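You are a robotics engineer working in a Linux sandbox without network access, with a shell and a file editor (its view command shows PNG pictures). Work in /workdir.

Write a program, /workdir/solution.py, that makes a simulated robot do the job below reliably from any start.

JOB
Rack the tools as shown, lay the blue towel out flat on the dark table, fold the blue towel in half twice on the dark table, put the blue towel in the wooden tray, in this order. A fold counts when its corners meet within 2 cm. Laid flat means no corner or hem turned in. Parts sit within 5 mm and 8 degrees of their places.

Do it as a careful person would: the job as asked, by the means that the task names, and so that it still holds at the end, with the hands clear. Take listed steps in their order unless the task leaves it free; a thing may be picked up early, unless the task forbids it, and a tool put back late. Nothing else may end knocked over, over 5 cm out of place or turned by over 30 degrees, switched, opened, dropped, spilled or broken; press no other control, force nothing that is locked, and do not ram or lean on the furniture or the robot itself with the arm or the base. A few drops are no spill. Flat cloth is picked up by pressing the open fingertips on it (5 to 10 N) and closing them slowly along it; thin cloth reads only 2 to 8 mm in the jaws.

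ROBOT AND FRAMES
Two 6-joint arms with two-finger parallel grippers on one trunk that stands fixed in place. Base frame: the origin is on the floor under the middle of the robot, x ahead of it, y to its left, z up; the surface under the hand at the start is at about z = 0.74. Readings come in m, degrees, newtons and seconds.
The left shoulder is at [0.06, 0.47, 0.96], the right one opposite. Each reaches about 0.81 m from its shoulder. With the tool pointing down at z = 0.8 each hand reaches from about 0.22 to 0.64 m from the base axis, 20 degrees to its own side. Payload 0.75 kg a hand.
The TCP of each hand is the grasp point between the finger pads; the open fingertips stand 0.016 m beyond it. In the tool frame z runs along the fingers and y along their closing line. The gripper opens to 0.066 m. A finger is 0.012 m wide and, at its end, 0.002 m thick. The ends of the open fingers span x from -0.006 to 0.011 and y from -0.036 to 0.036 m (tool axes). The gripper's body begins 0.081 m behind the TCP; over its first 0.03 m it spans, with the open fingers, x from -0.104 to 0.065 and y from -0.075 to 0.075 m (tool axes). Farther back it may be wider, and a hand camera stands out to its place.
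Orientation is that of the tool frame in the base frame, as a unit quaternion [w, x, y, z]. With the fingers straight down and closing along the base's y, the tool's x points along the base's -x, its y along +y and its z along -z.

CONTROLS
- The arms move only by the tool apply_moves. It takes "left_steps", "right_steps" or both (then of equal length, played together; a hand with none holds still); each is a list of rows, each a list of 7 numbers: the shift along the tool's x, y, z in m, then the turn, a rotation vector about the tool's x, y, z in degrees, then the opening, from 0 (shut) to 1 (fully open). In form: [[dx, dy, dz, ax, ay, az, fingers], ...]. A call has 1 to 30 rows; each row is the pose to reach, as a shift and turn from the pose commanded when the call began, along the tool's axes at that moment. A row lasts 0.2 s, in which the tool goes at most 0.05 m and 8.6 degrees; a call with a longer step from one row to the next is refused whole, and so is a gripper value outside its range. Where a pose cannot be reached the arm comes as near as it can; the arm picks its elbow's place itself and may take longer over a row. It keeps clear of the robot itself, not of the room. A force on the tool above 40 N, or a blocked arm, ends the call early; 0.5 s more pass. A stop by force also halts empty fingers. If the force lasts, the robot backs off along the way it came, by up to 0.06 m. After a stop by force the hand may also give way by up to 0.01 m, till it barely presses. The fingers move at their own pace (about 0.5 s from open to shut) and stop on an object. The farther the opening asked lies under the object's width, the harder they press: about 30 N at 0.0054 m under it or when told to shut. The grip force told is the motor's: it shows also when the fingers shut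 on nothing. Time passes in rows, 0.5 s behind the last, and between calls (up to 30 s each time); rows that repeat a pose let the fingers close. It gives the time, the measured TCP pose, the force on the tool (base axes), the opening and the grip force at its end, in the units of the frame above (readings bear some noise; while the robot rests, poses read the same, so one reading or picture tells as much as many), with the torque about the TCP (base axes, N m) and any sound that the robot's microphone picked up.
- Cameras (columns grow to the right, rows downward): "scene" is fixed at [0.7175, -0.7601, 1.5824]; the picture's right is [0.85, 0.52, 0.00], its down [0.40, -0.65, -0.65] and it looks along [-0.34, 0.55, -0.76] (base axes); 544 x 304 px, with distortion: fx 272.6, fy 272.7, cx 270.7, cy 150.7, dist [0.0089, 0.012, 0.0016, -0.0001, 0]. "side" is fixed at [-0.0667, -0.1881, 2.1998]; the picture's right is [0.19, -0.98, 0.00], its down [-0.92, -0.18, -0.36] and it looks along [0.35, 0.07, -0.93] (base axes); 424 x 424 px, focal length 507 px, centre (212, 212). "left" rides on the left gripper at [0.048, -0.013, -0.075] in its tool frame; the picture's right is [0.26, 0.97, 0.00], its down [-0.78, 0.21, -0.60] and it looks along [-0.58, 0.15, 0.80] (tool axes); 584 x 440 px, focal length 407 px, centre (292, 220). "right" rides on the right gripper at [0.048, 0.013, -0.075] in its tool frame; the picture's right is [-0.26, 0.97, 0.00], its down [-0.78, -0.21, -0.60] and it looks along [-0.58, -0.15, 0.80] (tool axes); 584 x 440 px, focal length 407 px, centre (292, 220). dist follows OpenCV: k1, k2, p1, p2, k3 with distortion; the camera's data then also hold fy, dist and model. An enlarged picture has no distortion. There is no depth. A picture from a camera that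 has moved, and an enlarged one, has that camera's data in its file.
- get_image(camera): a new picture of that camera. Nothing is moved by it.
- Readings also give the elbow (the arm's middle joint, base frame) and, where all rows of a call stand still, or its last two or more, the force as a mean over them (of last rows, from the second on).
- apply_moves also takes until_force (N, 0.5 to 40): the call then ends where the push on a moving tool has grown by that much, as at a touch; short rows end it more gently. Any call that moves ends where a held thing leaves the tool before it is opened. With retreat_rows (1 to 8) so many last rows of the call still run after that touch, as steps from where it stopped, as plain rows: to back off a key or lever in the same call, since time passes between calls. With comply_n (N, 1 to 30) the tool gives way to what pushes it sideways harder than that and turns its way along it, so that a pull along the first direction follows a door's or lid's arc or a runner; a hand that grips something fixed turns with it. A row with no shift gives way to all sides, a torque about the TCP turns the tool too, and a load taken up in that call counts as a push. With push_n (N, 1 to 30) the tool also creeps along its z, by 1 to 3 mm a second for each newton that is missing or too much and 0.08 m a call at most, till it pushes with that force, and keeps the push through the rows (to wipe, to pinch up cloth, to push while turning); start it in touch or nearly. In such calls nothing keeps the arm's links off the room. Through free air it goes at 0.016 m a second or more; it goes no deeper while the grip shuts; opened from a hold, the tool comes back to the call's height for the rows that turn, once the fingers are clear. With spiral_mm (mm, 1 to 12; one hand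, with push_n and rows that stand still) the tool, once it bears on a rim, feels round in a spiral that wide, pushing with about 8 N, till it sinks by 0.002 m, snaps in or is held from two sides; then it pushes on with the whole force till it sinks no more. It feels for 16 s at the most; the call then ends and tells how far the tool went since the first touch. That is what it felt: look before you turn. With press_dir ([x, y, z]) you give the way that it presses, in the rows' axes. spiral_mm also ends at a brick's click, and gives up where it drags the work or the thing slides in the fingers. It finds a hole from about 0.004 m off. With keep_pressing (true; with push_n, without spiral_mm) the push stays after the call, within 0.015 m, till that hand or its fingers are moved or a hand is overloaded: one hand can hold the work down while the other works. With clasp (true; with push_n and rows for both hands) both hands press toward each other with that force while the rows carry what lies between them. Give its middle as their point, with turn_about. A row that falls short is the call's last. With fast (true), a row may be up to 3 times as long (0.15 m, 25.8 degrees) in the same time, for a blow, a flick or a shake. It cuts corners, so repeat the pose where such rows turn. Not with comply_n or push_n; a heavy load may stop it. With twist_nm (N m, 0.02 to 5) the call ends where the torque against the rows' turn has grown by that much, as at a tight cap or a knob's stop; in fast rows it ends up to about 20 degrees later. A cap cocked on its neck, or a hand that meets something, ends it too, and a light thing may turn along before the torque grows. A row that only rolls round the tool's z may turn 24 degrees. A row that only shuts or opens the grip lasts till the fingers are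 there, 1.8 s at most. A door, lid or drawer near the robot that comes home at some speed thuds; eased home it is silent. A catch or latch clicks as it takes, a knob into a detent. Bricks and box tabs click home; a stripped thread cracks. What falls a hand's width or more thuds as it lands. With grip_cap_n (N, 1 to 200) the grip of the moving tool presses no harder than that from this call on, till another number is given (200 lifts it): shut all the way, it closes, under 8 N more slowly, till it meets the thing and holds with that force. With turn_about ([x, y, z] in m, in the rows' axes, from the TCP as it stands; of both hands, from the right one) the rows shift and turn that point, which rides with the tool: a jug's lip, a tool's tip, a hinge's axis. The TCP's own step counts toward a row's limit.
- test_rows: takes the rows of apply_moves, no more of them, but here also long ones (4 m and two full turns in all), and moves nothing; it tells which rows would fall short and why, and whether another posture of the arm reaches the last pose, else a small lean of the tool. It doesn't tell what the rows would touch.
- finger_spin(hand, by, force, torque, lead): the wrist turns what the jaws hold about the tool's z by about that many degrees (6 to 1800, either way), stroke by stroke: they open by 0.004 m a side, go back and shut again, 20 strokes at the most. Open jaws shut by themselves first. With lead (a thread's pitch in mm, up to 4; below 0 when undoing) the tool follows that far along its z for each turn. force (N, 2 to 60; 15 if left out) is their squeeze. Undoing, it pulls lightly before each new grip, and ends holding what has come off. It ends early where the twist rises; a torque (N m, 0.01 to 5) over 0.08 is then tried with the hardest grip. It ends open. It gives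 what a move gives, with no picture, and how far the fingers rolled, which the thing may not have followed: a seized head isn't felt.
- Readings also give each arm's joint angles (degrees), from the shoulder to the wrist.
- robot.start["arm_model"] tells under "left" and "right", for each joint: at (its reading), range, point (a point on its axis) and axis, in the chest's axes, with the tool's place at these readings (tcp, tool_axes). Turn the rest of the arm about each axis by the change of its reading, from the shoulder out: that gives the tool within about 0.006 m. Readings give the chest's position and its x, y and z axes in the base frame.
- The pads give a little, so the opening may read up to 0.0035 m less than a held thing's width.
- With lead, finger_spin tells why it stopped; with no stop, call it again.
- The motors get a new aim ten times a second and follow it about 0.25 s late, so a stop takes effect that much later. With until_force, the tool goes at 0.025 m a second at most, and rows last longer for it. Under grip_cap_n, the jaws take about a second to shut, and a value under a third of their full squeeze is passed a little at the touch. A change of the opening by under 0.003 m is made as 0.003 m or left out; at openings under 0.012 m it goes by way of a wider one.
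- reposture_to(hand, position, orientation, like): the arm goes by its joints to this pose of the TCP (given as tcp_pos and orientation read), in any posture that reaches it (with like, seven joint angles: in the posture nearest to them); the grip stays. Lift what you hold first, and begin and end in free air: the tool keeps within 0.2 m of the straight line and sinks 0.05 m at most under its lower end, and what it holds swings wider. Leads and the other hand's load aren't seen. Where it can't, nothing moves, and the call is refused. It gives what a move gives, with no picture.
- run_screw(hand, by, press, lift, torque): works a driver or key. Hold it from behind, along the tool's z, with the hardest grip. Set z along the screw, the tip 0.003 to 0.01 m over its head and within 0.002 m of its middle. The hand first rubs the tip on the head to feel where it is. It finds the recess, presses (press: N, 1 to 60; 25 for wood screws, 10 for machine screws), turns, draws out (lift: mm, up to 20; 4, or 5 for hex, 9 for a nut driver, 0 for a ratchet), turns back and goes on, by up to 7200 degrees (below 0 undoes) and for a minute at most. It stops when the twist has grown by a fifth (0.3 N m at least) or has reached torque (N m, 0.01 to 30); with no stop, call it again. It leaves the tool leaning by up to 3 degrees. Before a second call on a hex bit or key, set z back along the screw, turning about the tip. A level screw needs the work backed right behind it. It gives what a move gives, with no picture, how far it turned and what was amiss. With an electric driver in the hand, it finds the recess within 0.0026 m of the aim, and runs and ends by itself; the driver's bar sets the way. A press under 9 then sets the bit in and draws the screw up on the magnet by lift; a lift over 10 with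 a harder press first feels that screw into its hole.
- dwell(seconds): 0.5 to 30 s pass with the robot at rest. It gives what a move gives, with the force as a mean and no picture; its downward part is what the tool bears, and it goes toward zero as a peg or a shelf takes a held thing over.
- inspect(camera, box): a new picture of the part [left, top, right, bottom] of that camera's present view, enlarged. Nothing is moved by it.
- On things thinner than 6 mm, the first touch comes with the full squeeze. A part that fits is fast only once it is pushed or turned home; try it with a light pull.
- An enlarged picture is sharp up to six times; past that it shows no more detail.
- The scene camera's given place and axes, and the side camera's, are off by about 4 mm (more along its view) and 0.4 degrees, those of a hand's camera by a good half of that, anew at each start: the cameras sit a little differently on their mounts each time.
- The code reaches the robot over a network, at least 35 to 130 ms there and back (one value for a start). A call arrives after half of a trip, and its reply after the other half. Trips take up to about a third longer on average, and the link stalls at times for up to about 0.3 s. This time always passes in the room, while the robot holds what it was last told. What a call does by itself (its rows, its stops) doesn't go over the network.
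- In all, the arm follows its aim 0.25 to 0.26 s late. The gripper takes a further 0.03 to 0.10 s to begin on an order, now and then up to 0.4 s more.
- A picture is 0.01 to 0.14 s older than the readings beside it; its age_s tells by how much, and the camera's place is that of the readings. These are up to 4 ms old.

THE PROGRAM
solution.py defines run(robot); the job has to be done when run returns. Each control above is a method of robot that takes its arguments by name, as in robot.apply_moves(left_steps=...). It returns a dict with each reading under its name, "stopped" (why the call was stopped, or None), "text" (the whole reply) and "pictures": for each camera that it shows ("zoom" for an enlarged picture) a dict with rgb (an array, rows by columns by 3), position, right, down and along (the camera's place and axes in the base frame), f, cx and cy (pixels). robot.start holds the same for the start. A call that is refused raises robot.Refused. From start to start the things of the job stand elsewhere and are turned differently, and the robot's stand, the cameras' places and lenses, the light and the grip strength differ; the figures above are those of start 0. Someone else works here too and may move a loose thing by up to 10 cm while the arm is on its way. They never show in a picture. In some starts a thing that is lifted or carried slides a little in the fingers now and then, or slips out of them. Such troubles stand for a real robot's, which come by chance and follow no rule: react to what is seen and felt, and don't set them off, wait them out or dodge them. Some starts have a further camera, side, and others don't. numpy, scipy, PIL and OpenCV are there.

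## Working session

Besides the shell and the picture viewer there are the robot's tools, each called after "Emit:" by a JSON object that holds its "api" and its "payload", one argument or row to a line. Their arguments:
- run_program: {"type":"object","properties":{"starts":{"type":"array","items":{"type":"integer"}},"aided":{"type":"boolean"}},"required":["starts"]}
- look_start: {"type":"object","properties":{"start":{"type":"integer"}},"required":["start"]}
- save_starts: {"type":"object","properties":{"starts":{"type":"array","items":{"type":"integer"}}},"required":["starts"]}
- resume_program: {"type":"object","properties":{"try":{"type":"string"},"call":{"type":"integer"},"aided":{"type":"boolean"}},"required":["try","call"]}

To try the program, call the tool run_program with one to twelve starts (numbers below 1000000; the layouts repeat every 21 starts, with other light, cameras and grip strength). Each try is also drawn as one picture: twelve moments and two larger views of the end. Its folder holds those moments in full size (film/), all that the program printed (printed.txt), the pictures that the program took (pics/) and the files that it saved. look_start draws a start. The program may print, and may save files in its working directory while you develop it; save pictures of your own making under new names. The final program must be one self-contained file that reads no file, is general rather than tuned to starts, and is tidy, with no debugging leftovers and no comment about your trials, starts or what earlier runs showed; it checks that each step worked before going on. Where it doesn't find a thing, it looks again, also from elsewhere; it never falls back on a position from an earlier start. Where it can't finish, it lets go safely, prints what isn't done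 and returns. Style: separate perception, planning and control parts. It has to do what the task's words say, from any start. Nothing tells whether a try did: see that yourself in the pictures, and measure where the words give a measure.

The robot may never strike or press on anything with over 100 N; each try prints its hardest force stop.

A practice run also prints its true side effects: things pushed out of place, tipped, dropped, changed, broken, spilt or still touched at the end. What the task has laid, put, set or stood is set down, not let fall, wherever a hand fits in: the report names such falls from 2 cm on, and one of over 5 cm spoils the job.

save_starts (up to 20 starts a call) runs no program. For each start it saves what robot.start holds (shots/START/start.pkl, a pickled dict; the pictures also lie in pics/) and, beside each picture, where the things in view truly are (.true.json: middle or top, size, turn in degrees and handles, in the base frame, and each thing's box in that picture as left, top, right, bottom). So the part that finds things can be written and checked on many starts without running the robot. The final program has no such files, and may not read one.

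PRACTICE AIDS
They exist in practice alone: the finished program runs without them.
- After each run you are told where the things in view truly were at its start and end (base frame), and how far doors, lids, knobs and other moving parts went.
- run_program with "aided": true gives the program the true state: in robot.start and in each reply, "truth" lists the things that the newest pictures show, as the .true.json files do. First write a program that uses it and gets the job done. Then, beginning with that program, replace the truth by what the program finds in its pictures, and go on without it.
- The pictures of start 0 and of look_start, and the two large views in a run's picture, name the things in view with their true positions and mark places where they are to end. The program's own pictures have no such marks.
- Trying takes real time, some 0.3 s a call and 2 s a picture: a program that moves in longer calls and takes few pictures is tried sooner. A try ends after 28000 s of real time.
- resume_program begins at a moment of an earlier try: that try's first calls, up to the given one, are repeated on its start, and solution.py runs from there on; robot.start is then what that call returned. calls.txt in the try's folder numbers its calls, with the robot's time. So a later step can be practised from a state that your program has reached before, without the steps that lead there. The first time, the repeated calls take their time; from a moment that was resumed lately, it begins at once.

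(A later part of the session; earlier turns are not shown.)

```bash
cd /workdir; cat src/g_planning.py src/c_things.py exp/dev.py exp/dev2.py exp/dev3.py
```

```text
# ======================================================================================
# Planning: free space, postures and routes
# ======================================================================================

class Solid:
    """An upright block with rounded edges; with no half sizes it is a cylinder."""

    def __init__(self, centre, top, half=(0.0, 0.0), yaw=0.0, radius=0.0):
        self.centre, self.top, self.half = np.array(centre[:2], float), top, np.array(half)
        self.axes, self.radius = turn(2, yaw)[:2, :2], radius

    def rim(self):
        return self.centre + (square_rim(9) * 2.0 * self.half) @ self.axes.T

    def ground_distance(self, points):
        return box_distance((points[..., :2] - self.centre) @ self.axes, self.half) - self.radius

    def distance(self, points):
        aside, above = self.ground_distance(points), points[..., 2] - self.top
        return np.hypot(np.maximum(aside, 0.0), np.maximum(above, 0.0)) + np.minimum(np.maximum(aside, above), 0.0)


class Room:
    """The things that the arms have to keep clear of, by name."""

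    def __init__(self):
        self.solids = {"base plate": [Solid((0.0, 0.0), 0.835, (0.185, 0.61))]}
        self.wall_y = 0.65

    def distance(self, points, ignore=()):
        nearest = self.wall_y - points[..., 1]
        for name, solids in self.solids.items():
            for solid in solids if name not in ignore else ():
                nearest = np.minimum(nearest, solid.distance(points))
        return nearest

    def crowding(self, centre, half, margin, over=TABLE_Z):
        """A cost for rectangles on the table: 1 for each thing above that height that they just touch, 0 beyond the margin."""
        cost = np.zeros(len(centre))
        for name, solids in self.solids.items():
            gaps = [np.full(len(centre), margin)]
            for solid in solids if name != "base plate" else ():
                if solid.top > over:
                    gaps.append(box_distance(solid.rim() - centre[:, None], half).min(-1) - solid.radius)
            cost += (1.0 - np.min(gaps, 0) / margin) ** 2
        return cost


SAG = 0.015  # how far under its path a travelling hand may hang

Choice = namedtuple("Choice", "index posture cost")


class Planner:
    """Chooses postures and routes for one arm. Postures are true joint angles, paths are arrays of them."""

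    FINGERS = 2 * len(FINGER_BALLS)

    def __init__(self, arm, other_arm, room):
        self.arm, self.model, self.other_arm, self.room = arm, arm.model, other_arm, room
        self.load = np.zeros((0, 4))

    def clearance(self, q, opening=None, ignore=(), touch_table=False, other=None, sag=0.0, loaded=True):
        """The least gap between the arm, with its load, and anything else, if it passes over the things lower by the sag.

        The other arm counts at its present posture, at the one given, or with other=False not at all.
        """
        centres, radii = self.model.balls(q, self.arm.grip if opening is None else opening)
        above_table = centres[..., 2] - radii - TABLE_Z
        gaps = np.minimum(self.room.distance(centres - sag * UP, ignore) - radii, 1.0)
        first = self.FINGERS if touch_table else 0
        gaps = np.minimum(gaps.min(-1), above_table[..., first:].min(-1))
        if loaded and len(self.load):
            tool = self.model.forward(q)
            load = tool.p[..., None, :] + self.load[:, :3] @ np.swapaxes(tool.R, -1, -2)
            gaps = np.minimum(gaps, (self.room.distance(load - sag * UP, ignore) - self.load[:, 3]).min(-1))
        if other is not False:
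            gaps = np.minimum(gaps, self.gap_to_other(q, self.other_arm.joints if other is None else other))
        return gaps

    def gap_to_other(self, q, other):
        centres, radii = self.model.balls(q, self.arm.grip)
        theirs, their_radii = self.other_arm.model.balls(other, self.other_arm.grip)
        squares = (centres ** 2).sum(-1)[..., None] + (theirs ** 2).sum(-1)[..., None, :] - 2.0 * centres @ np.swapaxes(theirs, -1, -2)
        return (np.sqrt(np.abs(squares)) - radii[:, None] - their_radii).min((-1, -2)) - 0.012

    def usable(self, poses):
        """Postures for the poses, and their ease; a nearly straight wrist counts as uneasy."""
        q = self.model.inverse(poses)
        return q, np.minimum(self.model.ease(q), np.abs(q[..., 4]) - 10.0)

    def ranked(self, poses, cost, gap=0.03, most=1, **how):
        """The cheapest of the poses that the arm reaches with room to spare."""
        q, ease = self.usable(poses)
        cost = cost + 0.1 * np.maximum(12.0 - ease, 0.0)
        order, free = np.array([i for i in np.argsort(cost) if ease[i] > 0 and cost[i] < np.inf], int), []
        for part in np.array_split(order, len(order) // 60 + 1):
            if len(free) < most:
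                free += list(part[self.clearance(q[part], **how) >= gap])
        return [Choice(i, q[i], cost[i]) for i in free[:most]]

    def choose(self, poses, cost, gap=0.03, **how):
        return next(iter(self.ranked(poses, cost, gap, **how)), None)

    def is_smooth(self, path):
        ease = self.model.ease(path)
        return ease.min() > min(ease[0], 0.0) - 3.0 and np.abs(np.diff(path, axis=0)).max() < 20.0

    def route(self, goal, gap=0.03, **how):
        """A path to the goal posture: straight if that is free, else over the things or round by the shoulder."""
        start = self.arm.command
        a, b = self.model.forward(start).p, self.model.forward(goal).p
        t = np.linspace(0.0, 1.0, 2 * PATH_POINTS)
        ends = np.minimum(self.clearance(np.array([start, goal]), sag=SAG, **how), gap) - 0.004
        best = None
        for height, inward in ((0.0, 0.0), (0.95, 0.0), (1.02, 0.0), (1.10, 0.0), (1.02, 0.1), (1.10, 0.15), (1.2, 0.1)):
            up_a, up_b = (at_height(p, max(p[2], height)) for p in (a, b))
            middle = (up_a + up_b) / 2
            corners = np.array([a, up_a, middle + inward * at_height(unit((self.model.shoulder - middle)[:2]), 0.0), up_b, b])
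            along = np.append(0.0, np.cumsum(length(np.diff(corners, axis=0)) + 1e-5))
            points = np.stack([np.interp(t * along[-1], along, c) for c in corners.T], -1)
            turning = np.clip((t * along[-1] - 0.6 * along[1]) / (0.4 * along[3] + 0.6 * (along[4] - along[1])), 0.0, 1.0)
            path = self.model.glide(start, goal, points, turning)
            if not self.is_smooth(path):
                path = np.linspace(start, goal, len(t))
            needed = np.minimum(gap - 0.004, np.minimum(ends[0] + 0.25 * length(points - a), ends[1] + 0.25 * length(points - b)))
            spare = (self.clearance(path, sag=SAG, **how) - needed).min()
            if spare >= 0:
                return path
            if best is None or spare > best[0]:
                best = spare, path
        if best is None or best[0] < -0.6 * gap:
            raise Trouble("the %s arm finds no free way" % self.arm.hand)
        return best[1]

    def sight_gap(self, target, sights, ignore):
        """By how much the lines from the target in these directions miss the things and the other arm."""
        points = target + np.arange(0.035, 0.25, 0.02)[:, None, None] * sights
        centres, radii = self.other_arm.model.balls(self.other_arm.joints, self.other_arm.width)
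        return np.minimum(self.room.distance(points, ignore), (length(points[..., None, :] - centres) - radii).min(-1)).min(0)

    def viewpoint(self, target, distance, pitch=15.0, yaw=None, avoid=(), subject=None):
        """A posture that shows the target about so; None if out of reach.

        Sights near those to avoid cost more, and if the things to be seen are named, so do sights that others block.
        """
        heading = self.model.heading(target)
        yaws, pitches, distances = options(heading + np.arange(-120, 121, 15), np.arange(-5, 71, 5), np.array([0.85, 1.0, 1.2, 1.5, 1.9]) * distance)
        poses = self.model.looking_at(target, yaws, pitches, distances)
        cost = np.abs(pitches - pitch) / 12 + np.abs(distances / distance - 1.0) * 3 + np.abs(wrap(yaws - (heading if yaw is None else yaw))) / 90
        sights = unit(poses.p + poses.R @ self.model.mount.p - target)
        for place in avoid:
            cost += 6.0 * np.maximum(1.0 - length(sights - unit(place - target)) / 0.45, 0.0)
        if subject is not None:
            cost += (np.maximum(0.025 - self.sight_gap(target, sights, subject), 0.0) / 0.008) ** 2
        found = self.choose(poses, cost, gap=0.04, opening=MAX_OPENING)
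        return None if found is None else found[1]


def choose_together(planners, choices, gap=0.012):
    """One of its choices for each hand: the cheapest that keep the arms apart. None if there are none."""
    if not all(choices.values()):
        return None
    if len(choices) == 1:
        return {hand: ranking[0] for hand, ranking in choices.items()}
    pairs = sorted(product(choices["left"], choices["right"]), key=lambda pair: pair[0].cost + pair[1].cost)
    for first in range(0, len(pairs), 100):
        part = pairs[first:first + 100]
        apart = planners["left"].gap_to_other(*(np.array([choice.posture for choice in side]) for side in zip(*part))) >= gap
        if apart.any():
            return dict(zip(HANDS, part[np.argmax(apart)]))
    return None


# ======================================================================================
# Perception: what the rigid things look like
# ======================================================================================

def line(a, b, spacing=0.005):
    """Points along a straight edge, each followed by the edge's direction."""
    a, b = np.array(a, float), np.array(b, float)
    count = max(int(length(b - a) / spacing), 1)
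    return np.hstack([a + (np.arange(count)[:, None] + 0.5) / count * (b - a), np.tile(unit(b - a), (count, 1))])


def oval(centre, radii, spacing=0.003):
    """Points round a level ellipse, each followed by its direction there."""
    spokes = direction(np.linspace(0.0, 360.0, max(int(2 * np.pi * np.mean(radii) / spacing), 12), endpoint=False))
    return np.hstack([centre + at_height(spokes * radii, 0.0), at_height(unit(across(spokes) * radii), 0.0)])


def frame(half, z, spacing=0.005):
    """The four edges of a level rectangle round the origin."""
    corners = at_height(np.array([[1, 1], [-1, 1], [-1, -1], [1, -1]]) * half, z)
    return np.vstack([line(a, b, spacing) for a, b in zip(corners, np.roll(corners, 1, 0))])


class Shape:
    """A thing's edges in its own frame, whose origin is under its middle on the table.

    It fills the blocks (x, y, half length, half width, rounding, height) and may stand at any yaw within the range.
    """

    def __init__(self, edges, blocks, yaws=(0.0, 360.0), red_spot=None):
        self.edges, self.blocks, self.yaws, self.red_spot = edges, blocks, yaws, red_spot
        self.level_edges = edges[np.abs(edges[:, 5]) < 1e-6]
        self.reach = length(edges[:, :2]).max()
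        self.height = max(block[5] for block in blocks)

    def contour(self, eye):
        return self.edges


class TurnedShape(Shape):
    """A thing that is round about its upright axis. Its profile (radius, height) runs from the foot upward."""

    def __init__(self, profile, lid_rings=()):
        self.profile = np.array(profile)
        rising = self.profile[:np.argmax(self.profile[:, 1]) + 1]
        self.levels = np.linspace(0.0, rising[-1, 1], 40)
        self.radii = np.interp(self.levels, rising[:, 1], rising[:, 0])
        self.radius, self.foot_radius = self.profile[:, 0].max(), self.profile[0, 0]
        self.normals = -across(unit(np.diff(self.profile, axis=0, prepend=[[0.0, 0.0]])))
        self.rings = [oval((0.0, 0.0, z), (r, r)) for r, z in self.profile[:-1]]
        self.lid = [oval((0.0, 0.0, rising[-1, 1]), (r, r)) for r in lid_rings]
        blocks = [(0.0, 0.0, 0.0, 0.0, r, z) for n, (r, z) in enumerate(rising) if r >= rising[n:, 0].max()]
        super().__init__(np.vstack(self.rings + self.lid), blocks, yaws=(0.0, 0.0))

    def radius_at(self, z):
        return np.interp(z, self.levels, self.radii)

    def contour(self, eye):
        """The outline and the sharp rims that show from this place."""
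        parts = list(self.lid)
        for ring, start, end, before, normal in zip(self.rings, self.profile, self.profile[1:], self.normals, self.normals[1:]):
            outward = ring[:, :2] @ eye[:2] / start[0] - start[0]
            facing = [n[0] * outward + n[1] * (eye[2] - start[1]) > 0 for n in (before, normal)]
            parts.append(ring[facing[0] | facing[1] if before @ normal < 0.75 else facing[0] != facing[1]])
            lever, grazing = normal[0] * length(eye[:2]), normal @ start - normal[1] * eye[2]
            if abs(grazing) < lever:
                for side in (-1.0, 1.0):
                    spoke = direction(bearing(eye) + side * np.degrees(np.arccos(grazing / lever)))
                    parts.append(line(at_height(start[0] * spoke, start[1]), at_height(end[0] * spoke, end[1]), 0.003))
        edges = np.vstack(parts)
        points = edges[:, None, :3]
        share = (self.levels - points[..., 2]) / (eye[2] - points[..., 2] + 1e-9)
        sights = points[..., :2] + share[..., None] * (eye[:2] - points[..., :2])
        return edges[~((share > 0.003) & (share < 1.0) & (length(sights) < self.radii - 0.0008) & (points[..., 2] < self.height)).any(1)]


class Slice:
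    """What lies between two heights of a shape."""

    def __init__(self, shape, low, high):
        self.shape, self.low, self.high, self.yaws = shape, low, high, shape.yaws

    def contour(self, eye):
        edges = self.shape.contour(eye)
        return edges[(self.low <= edges[:, 2]) & (edges[:, 2] <= self.high)]


STAND_HALF, STAND_TOP, HOLE_FLOOR = np.array([0.100, 0.048]), 0.032, 0.008
HOLES = {"shaker": (-0.062, 0.012, 0.0276), "jigger": (0.012, 0.012, 0.0202), "muddler": (0.072, 0.012, 0.0162)}
FORKS, FORK_Y, FORK_SADDLE, FORK_TOP = (-0.045, 0.035), -0.036, 0.044, 0.053
REST_TOP, SHAFT_THICKNESS, SHAFT_WIDTH = 0.016, 0.003, 0.006
SHAFT_Z = REST_TOP + SHAFT_THICKNESS / 2
KNOB = np.array([-0.086, 0.0, SHAFT_Z])

SHAPES = {
    "stand": Shape(np.vstack([frame(STAND_HALF, STAND_TOP)] + [oval((x, y, STAND_TOP), (r, r)) for x, y, r in HOLES.values()]),
                   [(0.0, 0.0, *STAND_HALF, 0.0, STAND_TOP)] + [(x, FORK_Y, 0.004, 0.010, 0.0, FORK_TOP) for x in FORKS]),
    "shaker": TurnedShape([(0.0244, 0.0), (0.0302, 0.098), (0.0288, 0.098), (0.0287, 0.096)]),
    "strainer": TurnedShape([(0.0317, 0.0), (0.0317, 0.011), (0.0282, 0.020), (0.023, 0.029), (0.0154, 0.0334), (0.0154, 0.048), (0.0, 0.048)],
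                            lid_rings=(0.0083, 0.0112)),
    "jigger": TurnedShape([(0.0187, 0.0), (0.012, 0.031), (0.0218, 0.073), (0.0207, 0.073), (0.0203, 0.071)]),
    "muddler": TurnedShape([(0.0141, 0.0009), (0.015, 0.003), (0.0147, 0.035), (0.0093, 0.084), (0.0126, 0.140), (0.0112, 0.147), (0.006, 0.152), (0.0, 0.152)]),
    "spoon": Shape(np.vstack([line((-0.079, y, REST_TOP + 0.0025), (0.061, y, REST_TOP + 0.0025)) for y in (-0.003, 0.003)]
                             + [oval(KNOB, (0.0076, 0.0058), 0.0015), oval((0.0775, 0.0, SHAFT_Z), (0.017, 0.012), 0.002)]),
                   [(0.0, 0.0, 0.094, 0.013, 0.0, 0.023)], red_spot=KNOB),
    "cap": TurnedShape([(0.0174, 0.0), (0.0174, 0.0185), (0.0151, 0.0228), (0.0, 0.0228)]),
    "leaflet": Shape(np.vstack([line((-0.21, y, z), (0.21, y, z), 0.01) for y, z in ((-0.096, 0.002), (0.0, 0.265))]
                               + [line((x, -0.096, 0.002), (x, 0.0, 0.265), 0.01) for x in (-0.21, 0.21)]),
                     [(0.0, 0.0, 0.215, 0.098 - 0.36 * z, 0.0, z + 0.033) for z in np.arange(8) * 0.033], yaws=(-150.0, -30.0)),
    "tray": Shape(np.vstack([frame((0.125, 0.100), 0.030, 0.008), frame((0.119, 0.094), 0.030, 0.008)]),
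                  [(0.0, 0.0, 0.125, 0.100, 0.0, 0.030)], yaws=(0.0, 180.0)),
}


import pickle, time, os, sys, traceback
np.set_printoptions(precision=4,suppress=True,linewidth=200)
class Spy:
    def __init__(s,robot):
        s.r=robot;s.start=robot.start;s.Refused=robot.Refused;s.truth={};s.body=None
        if robot.start.get('t',1)>0:
            z=pickle.load(open('/workdir/cal/start%s.pkl'%hashlib_key(robot),'rb')) if os.path.exists('/workdir/cal/start%s.pkl'%hashlib_key(robot)) else pickle.load(open('/workdir/shots/%s/start.pkl'%hashlib_key(robot),'rb'))
            s.start={**z,**robot.start,'pictures':z['pictures'],'arm_model':z['arm_model']}
        elif int(hashlib_key(robot))>39: pickle.dump(dict(robot.start),open('/workdir/cal/start%s.pkl'%hashlib_key(robot),'wb'))
        s.f=open('log.stream','wb');s.n=0;s.t=robot.start.get('t',0);s.rec('start',{},s.start,0)
    def rec(s,name,k,r,w):
        d=dict(r);d['pictures']={c:{a:(cv2.imencode('.png',v)[1] if a=='rgb' else v) for a,v in p.items()} for c,p in r.get('pictures',{}).items()};d['wall']=w
        if s.body: d['errors']={h:m.errors.copy() for h,m in s.body.models.items()}
        for t in r.get('truth') or []: s.truth[t['name']+('T' if 'top' in t else '')]=t
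        s.t=r.get('t',s.t)
        pickle.dump((name,k,d),s.f);s.f.flush()
    def __getattr__(s,name):
        def f(**k):
            if s.t>globals().get('TMAX',1e9): raise SystemExit('time cap')
            t=time.time();r=getattr(s.r,name)(**k);s.n+=1;s.rec(name,k,r,time.time()-t)
            ex={a:b for a,b in r.items() if not a.startswith(('left_','right_','chest','truth','text','pictures','taken','stops so','stopped in')) and 'joints allow' not in a and a!='t' and b}
            if ex: note('   !',ex)
            return r
        return f
_F=None;SPY=None
def note(*a):
    global _F
    if _F is None: _F=open('o.txt','w')
    print(f'[{SPY.n} {SPY.t:.0f}s]' if SPY else '',*a,file=_F,flush=True)
def show(b,h,tag=''):
    a=b.arms[h];note(tag,h,'pos',(a.pose.p*1e3).round(1),'lag',((a.pose.p-a.aim.p)*1e3).round(1),'F',a.force.round(1),'w',a.width,b.reply[h+'_finger_force'])
def run(robot):
    global SPY
    SPY=Spy(robot);t=time.time();c=time.process_time()
    try: main(SPY)
    except SystemExit as e: note(e)
    except BaseException: note(traceback.format_exc());print(traceback.format_exc()[-200:])
    print('wall %.0f cpu %.0f'%(time.time()-t,time.process_time()-c))
def boot(robot):
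    b=Body(robot);robot.body=b;cv2.setNumThreads(1)
    f='/workdir/cal/%s.pkl'%hashlib_key(robot)
    if robot.start['t']>0:
        for h,e in pickle.load(open(f,'rb')).items(): b.models[h].errors=e
        for h in HANDS:
            b.arms[h].command_known=False
            if b.arms[h].width<.015: b.arms[h].grip=0
        return b,None
    if os.path.exists(f) and not globals().get('SURVEY_ALWAYS'):
        for h,e in pickle.load(open(f,'rb')).items(): b.models[h].errors=e
        return b,None
    views,m=survey(b);note('matches',m,*[b.models[h].errors.round(3) for h in HANDS])
    pickle.dump({h:b.models[h].errors for h in HANDS},open(f,'wb'))
    return b,views
def hashlib_key(robot): return os.path.basename(os.getcwd()).split('start')[1].split('_')[0]
def true_room(b,robot):
    import sys;sys.path.insert(0,'/workdir/tools');from lay import things
    T=things(int(hashlib_key(robot))%21);T.update(things(int(hashlib_key(robot))%21+21) if int(hashlib_key(robot))%21<19 else {})
    for n,t in T.items():
        if 'size' in t and 'centre' in t:
            s=t['size'];b.room.solids[n]=[Solid(t['centre'],t['foot_top_z'][1],(0,0),0,s[0]/2) if s[0]==s[1] else Solid(t['centre'],t['foot_top_z'][1],(s[0]/2,s[1]/2),t['yaw'])]
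    return T
def corners(robot): return ' '.join(str(c) for c in (np.array(robot.truth['blue towel']['own_corners'])*1000).round().astype(int))+' open %s'%robot.truth['blue towel']['lies_open'] if 'blue towel' in robot.truth else ''
def plan_pinch(pl,*a,**k):
    c=pinch_choices(pl,*a,**k);return (0,c[0]) if c else None
def tc(robot,k=None):
    c=np.array(robot.truth['blue towel']['own_corners']);return c if k is None else c[k]
def snap(b,h,tag=''):
    b.look(h);note(tag,'w %.4f'%b.arms[h].width,'F',b.arms[h].force.round(0),'tip',(b.arms[h].fingertip*1e3).round(0),corners(b.robot))
def ramp(b,grips,step=.005,hold=0):
    n=max(int(np.ceil(max(abs(b.arms[h].grip-g) for h,g in grips.items())/step)),1)
    qv=np.outer(np.arange(n+hold)%2,np.eye(6)[5])*0.8
    b.play({h:b.arms[h].command+qv for h in grips},{h:np.append(np.linspace(b.arms[h].grip,g,n+1)[1:],[g]*hold) for h,g in grips.items()})
def down(b,h,place,closing,opening,depth=-.005,slack=10):
    f=plan_pinch(b.planners[h],place,direction(closing),slack=slack,other=False);t=b.models[h].forward(f[1].posture)
    b.travel({h:b.models[h].inverse(raised(t,.06))},hold=1,grips={h:opening},gap=.015)
    for z in (.025,.008,depth): b.settle({h:raised(t,z)})
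    return t
def move(b,h,d,speed=.06,**k):
    a=b.arms[h].aim;b.shift({h:Pose(a.p+np.array(d),a.R)},speed,1,**k)
def variant():
    import fcntl
    with open('/workdir/exp/counter','r+') as f:
        fcntl.flock(f,fcntl.LOCK_EX);n=int(f.read() or 0);f.seek(0);f.write(str(n+1));f.truncate()
    note('variant',n);print('variant',n);return n
def remove(b,T,name,to,h='left'):
    t=T[name];c=np.array(t['centre']);b.room.solids.pop(name)
    f=plan_pinch(b.planners[h],c[:2],direction(0.),slack=90.,z=c[2]-.005,other=False);p=b.models[h].forward(f[1].posture)
    b.travel({h:b.models[h].inverse(raised(p,.09))},hold=1,grips={h:.066},gap=.015);b.settle({h:p});b.set_grips({h:0.});b.lift([h],.15)
    q=Pose(at_height(to,p.p[2]+.01),p.R);b.travel({h:b.models[h].inverse(raised(q,.12))},gap=.01);b.settle({h:q});b.set_grips({h:.066});b.lift([h],.15)
def shove(b,T,name,d,h='left'):
    t=T[name];c=np.array(t['centre']);b.room.solids.pop(name)
    f=plan_pinch(b.planners[h],c[:2],direction(0.),slack=90.,z=t['foot_top_z'][1],other=False);p=b.models[h].forward(f[1].posture)
    b.travel({h:b.models[h].inverse(raised(p,.05))},hold=1,grips={h:.02},gap=.015);b.settle({h:raised(p,.01)});b.settle({h:raised(p,-.006)});move(b,h,d);b.lift([h],.1)
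def edge_pinch(b,W,h,edge,way,d=.036,out=.012,L=5.,F=8.,an=1):
    a=b.arms[h];op=d+out
    f=plan_pinch(b.planners[h],edge+(d-op/2)*way,way,slack=0.,other=False);t=b.models[h].forward(f[1].posture);s=f[1].inner;W.inner[h]=s
    t=raised(tool_at(t.p+t.R@FINGERTIP,t.R@turn(0,-s*L)),op/2*abs(np.sin(np.radians(L)))-.002)
    b.travel({h:b.models[h].inverse(raised(t,.035))},hold=1,grips={h:op},gap=.005)
    for z in (.01,-.001): b.settle({h:raised(t,z)})
    b.press([h],F,4);l0=s*np.degrees(np.arcsin(a.pose.R[2,1]));b.look(h)
    W.work_fingers([h],np.append(np.linspace(op,0,9)[1:],[0.]*3),F,an,grip_cap_n=15);b.look(h)
    note('edge %.1f/%.0f'%(a.width*1e3,a.squeeze),'lean %.1f'%l0,'tip',(a.fingertip*1e3).round(),'off %.0f'%((a.fingertip[:2]-edge)@way*1e3),corners(b.robot))
VAR={}
def spread_of(robot):
    c=tc(robot);return 'D01 %.0f D23 %.0f D03 %.0f D12 %.0f max %.0f'%(*[1e3*length(c[i]-c[j]) for i,j in ((0,1),(2,3),(0,3),(1,2))],1e3*length(c[:,None]-c).max())
def tray_of(T):
    t=T['wooden tray'];return Rectangle(np.array(t['centre'][:2]),turn(2,t['yaw'])[:2,:2].T,0)
NAMES={'stand':'tool stand','shaker':'small shaker','strainer':'strainer top','jigger':'copper jigger','muddler':'walnut muddler','spoon':'short bar spoon','cap':'shaker cap','tray':'wooden tray','leaflet':'leaflet'}
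def miss(b,h,t,tag=''):
    a=b.arms[h];note('  miss',((a.pose.p-t.p)*1e3).round(1),to_rotvec(a.pose.R@t.R.T).round(1),'F',a.force.round(0),tag)
def told(b,name,pose):
    t=b.robot.truth.get(NAMES[name])
    if not t: return ''
    mid=pose.p+pose.R@(UP*(SHAFT_Z-.001 if name=='spoon' else t['size'][2]/2 if name=='stand' else SHAPES[name].height/2))
    return 'est-true %s tilt %.1f/%s'%(((mid-t['centre'])*1e3).round(1),np.degrees(np.arccos(min(pose.R[2,2],1))),t.get('tilt'))
def seated(b,name):
    T=b.robot.truth;t=T.get(NAMES[name]);s=T.get('tool stand')
    if not(t and s): return ''
    d=(np.array(t['centre'])-s['centre'])@turn(2,s['yaw']);w=HOLES['shaker'][:2] if name in STACK else HOLES[name][:2] if name in HOLES else (0,FORK_Y)
    return '%s foot %.3f tilt %s%s'%(((d[:2]-w)*1e3).round(1),t['foot_top_z'][0],t.get('tilt'),' yaw %.0f'%wrap(t['yaw']-s['yaw']) if name=='spoon' else '')
def true_wall(b):
    import sys;sys.path.insert(0,'/workdir/tools');from lay import things
    b.room.wall_y=things(int(hashlib_key(None))%21)['dark tableT']['top'][1]+.74
def offset(b,name):
    T=b.robot.truth;t=T.get(NAMES[name]);s=T.get(NAMES[PARTS[name].support])
    if PARTS[name].support=='stand' or not(t and s): return seated(b,name)
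    return '%s foot %.3f tilt %s/%s'%(((np.array(t['centre'])-s['centre'])[:2]*1e3).round(1),t['foot_top_z'][0],t.get('tilt'),s.get('tilt'))
def foot_off(b,name):
    T=b.robot.truth;t=T.get(NAMES[name]);s=T.get(NAMES[PARTS[name].support])
    if not(t and s): return ''
    c=np.array(s['centre'])+(turn(2,s['yaw'])@at_height(HOLES[name][:2],0) if name in HOLES else 0)
    return 'TRUE %s tilt %s'%(((np.array(t['centre'])-c)[:2]*1e3).round(1),t.get('tilt'))
```

```bash
cd /workdir; cat exp/cl8.py exp/f5.py exp/f7.py exp/r1.py; cat tools/csmoke.py; cat tools/r.sh tools/o.sh
```

```text
TMAX=430
def main(robot):
    b,_=boot(robot);T=true_room(b,robot);W=TowelWork(b,np.array(T['blue towel']['centre'][:2]));v=variant()
    if int(hashlib_key(robot))%21==14: remove(b,T,'shaker cap',np.array([.5,.52]))
    centre=plan_spot(b.planners,b.room);note('spot',centre);m=W.spread(centre)
    globals()["TMAX"]=max(robot.t+170,520);note('FLAT');v=variant()
    VAR.update([dict(along=.025),dict(side=.013),dict(along=.038)][v%3]);note(VAR)
    W.fold_sheet(m,centre[1]);W.place=centre-[.05,0];m=W.map_towel();note('FOLD1',spread_of(robot))
    c=plan_packet(b.planners,b.room);W.fold_strip(m,c);W.place=c-[.11,0];m=W.map_towel();note('FOLD2',spread_of(robot))
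    while robot.t<400 and length(tc(robot)[:,None]-tc(robot)).max()<.03:
        o,_=W.take_packet(m);W.lay_forward(W.hoist(PACKET_DROP,turned=-bearing(o)),c,.015);m=W.map_towel();note('AGAIN',spread_of(robot))
    t=tray_of(T);W.into_tray(m,t);W.place=t.centre;W.map_towel(['right']);note('TRAY',spread_of(robot))
TMAX=1e9
def main(robot):
    b,_=boot(robot);T=true_room(b,robot);W=TowelWork(b,np.array([.41,-.03]))
    if int(hashlib_key(robot))%21==14: b.room.solids.pop('shaker cap')
    VAR.update(inset=.018,tent=.03,span=0.)
    e=np.array([.445,-.05])
    m=W.map_towel();W.fold_sheet(m,e);W.place=e-.066*AHEAD;m=W.map_towel();note('FOLD1',spread_of(robot))
    W.fold_strip(m,np.array([.485,-.05]));W.place=np.array([.39,-.05]);m=W.map_towel();note('FOLD2',spread_of(robot))
TMAX=1e9
def main(robot):
    b,_=boot(robot);T=true_room(b,robot);W=TowelWork(b,np.array([.38,-.045]))
    if int(hashlib_key(robot))%21==14: b.room.solids.pop('shaker cap')
    VAR.update(depth=.035,lean=4.5)
    m=W.map_towel(least=1);t=tray_of(T);W.into_tray(m,t);W.place=t.centre;W.map_towel(['right'],1);note('TRAY',spread_of(robot))
SURVEY_ALWAYS=True;TMAX=520
def main(robot):
    b,views=boot(robot);note('wall',b.room.wall_y);X=Things(b);note('missing',X.search(list(SHAPES),views));K=Racking(b,X)
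    for n in PARTS:
        try: K.rack(n)
        except (Slip,Trouble) as e: note('FAIL',n,repr(e),traceback.format_exc().split('\n')[-4:-3]);b.look('left');b.look('scene');break
import sys,os,time,traceback
from fake import Fake
from lay import things
import numpy as np
src=open('/workdir/solution.py').read()
for n in map(int,sys.argv[1:]) if len(sys.argv)>1 else range(21):
    d=f'/tmp/smoke_start{n}';os.makedirs(d,exist_ok=True);os.chdir(d)
    g={'__name__':'sol'};exec(compile(src,'solution.py','exec'),g);globals().update({k:v for k,v in g.items() if k not in ('__name__','sys','os','src','n')})
    g['VAR'].update(along=.025,inset=.018,tent=.015,span=0.,draw=.018,over=.006,depth=.035,lean=4.5);g['TowelMap0']=g['TowelMap'];g['corners']=g['spread_of']=lambda r:'';g['way_to_stripe']=lambda *a:None
    class Syn(TowelMap):
        def __init__(s,c,size,ang):
            s.chart=chart=Chart((0.20,-0.90),(1.0,0.55),0.0015);P=chart.places();s.ax=turn(2,ang)[:2,:2].T;L=(P-c)@s.ax.T;s.views=[]
            s.mask=(np.abs(L)<np.array(size)/2).all(-1)&(P[...,0]>.258);s.seen=np.ones(chart.shape,bool);s.whiteness=((L[...,1]%.044)<.01)*1.*s.mask
            s.area=s.mask.sum()*chart.step**2;s.found=True;s.outline=chart.place(max(cv2.findContours(s.mask.astype(np.uint8),cv2.RETR_EXTERNAL,cv2.CHAIN_APPROX_NONE)[0],key=len)[:,0,::-1]);s.centre=P[s.mask].mean(0)
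        def stripes_near(s,p): return s.ax[0]
    class Blind:
        def __init__(s,*a): pass
        def edge_from(s,p,w): return p+.03*w
    g['TowelMap']=Blind
    F=Fake(n);b=Body(F);T=things(n%21);T.update(things(n%21+21) if n%21<19 else {});X=Things(b);b.room.wall_y=T['dark tableT']['top'][1]+.74
    for k in ('stand','tray','leaflet'):
        t=T.get(NAMES[k])
        if t and 'yaw' in t: X.put(k,Pose(at_height(t['centre'],TABLE_Z),turn(2,t['yaw'])))
    for k in PARTS: X.put(k,seat_of(k,X.poses))
    if 'spoon rest' in T: t=T['spoon rest'];b.room.solids['spoon rest']=[Solid(t['centre'],TABLE_Z+REST_TOP,(.05,.016),t['yaw'])]
    GAP=[1];play0=b.play
    def play(rows,*a,**k):
        gp=b.planners['left'].gap_to_other(*[rows.get(h,b.arms[h].command[None]) for h in HANDS]).min();GAP[0]=min(GAP[0],gp)
        if gp<.008 and os.environ.get("V"): print(round(gp,3),[x.name for x in traceback.extract_stack()][-6:-1])
        return play0(rows,*a,**k)
    b.play=play
    W=TowelWork(b,None);c=plan_spot(b.planners,b.room);pk=plan_packet(b.planners,b.room);e=np.array([.445,c[1]]);out=[n,c.round(3),'crowd %.2f'%b.room.crowding(c[None],np.array([.1325,.1825]),.02)[0],pk.round(2)];S=(.365,.265)
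    def far():
        m=Syn(c,S,90);H=[h for h in m.hems_from_corners() if h.ends[0].place[0]>c[0]];m.hems_from_corners=lambda:H;m.hems_on_outline=lambda:[];return W.lay_by_hem(m,c)
    def wing(sg):
        m=Syn(c,S,90);a=np.array([.31,c[1]-sg*.07]);e=np.array([.52,c[1]+sg*.2]);w=unit(e-a);i=across(w)*-sg
        m.hems_from_corners=lambda:[Hem([Corner(a,unit(w+i),w,.5),Corner(e,unit(-w*.5-sg*LEFTWARD),-w,2.)],length(e-a))];m.hems_on_outline=lambda:[];return W.lay_by_hem(m,c)
    def dbl():
        tip,way=plan_lane(b.planners,b.room);W.trailing_corner=lambda t,w:Corner(tip+.01*way,way,way,.5);W.lay_doubled(Syn(np.array(T['blue towel']['centre'][:2]),(.17,.14),20),c)
    def tray(sg): W.into_tray(Syn(np.array([.39,c[1]]),(.19,.14),5*sg),tray_of(T))
    for name,f in (('dbl',dbl),('w+',lambda:wing(1)),('w-',lambda:wing(-1)),('near',lambda:W.lay_by_hem(Syn(c,S,90),c)),('far',far),('pull',lambda:W.pull_in(Syn(c-[.11,0],S,90),c)),('f1',lambda:W.fold_sheet(Syn(c,S,90),e)),
                   ('f2',lambda:W.fold_strip(Syn(e-.068*AHEAD,(.37,.136),90),np.array([.48,c[1]]))),('t+',lambda:tray(1)),('t-',lambda:tray(-1))):
        t=F.t
        if os.environ.get('ONLY') and name not in os.environ['ONLY'].split(): continue
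        try: W.park(*HANDS);GAP[0]=1;r=f();out.append('%s %.0f gap %.0f%s'%(name,F.t-t,GAP[0]*1e3,' FALSE' if r is False else ''))
        except Exception as ex:
            out.append('%s %r@%s'%(name,ex,[x.name for x in traceback.extract_tb(ex.__traceback__)][-3:]));b.set_grips(dict.fromkeys(HANDS,.06))
            if not isinstance(ex,(Slip,Trouble)): traceback.print_exc()
    print(*out,[l.split()[1] for l in open('o.txt') if l.startswith(' way')],flush=True)
#!/bin/bash
# r.sh run [grep -v pattern]
grep -v -E "seek|matches${2:+|$2}" /workdir/runs/$1/o.txt | sed -E 's/ +/ /g; s/\[ /[/g; s/ \]/]/g; s/([0-9]\.[0-9]{3})[0-9]+/\1/g; s/\. / /g; s/\.\]/]/g; s/^\[([0-9]+) [0-9]+s\]/\1/; s/est-true/e/; s/-0 /0 /g; s/\b0\.([0-9])/.\1/g' | cut -c1-${W:-150}
#!/bin/bash
for r in "$@"; do echo "== $r"; grep -v -E "pressed|matches|^  File|^    |hung${X:+|$X}" /workdir/runs/$r/o.txt | sed -E 's/array\(//g; s/np.float[0-9]+//g; s/ +/ /g; s/([0-9]\.[0-9]{3})[0-9]+/\1/g; s/ pos \[[^]]*\] lag \[[^]]*\]//; s/(place|inward|long_edge|flaw)=//g; s/Corner//g; s/\[ /[/g; s/[(),]//g; s/0\.([0-9])/.\1/g; s/ 74[012]\]/]/g; s/^\[([0-9]+) [0-9]+s\] pinched/~/; s/right/R/g; s/left/L/g' | cut -c1-${W:-170} | awk '/^~/{printf "%s ",$0;next}{print}'; done
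```

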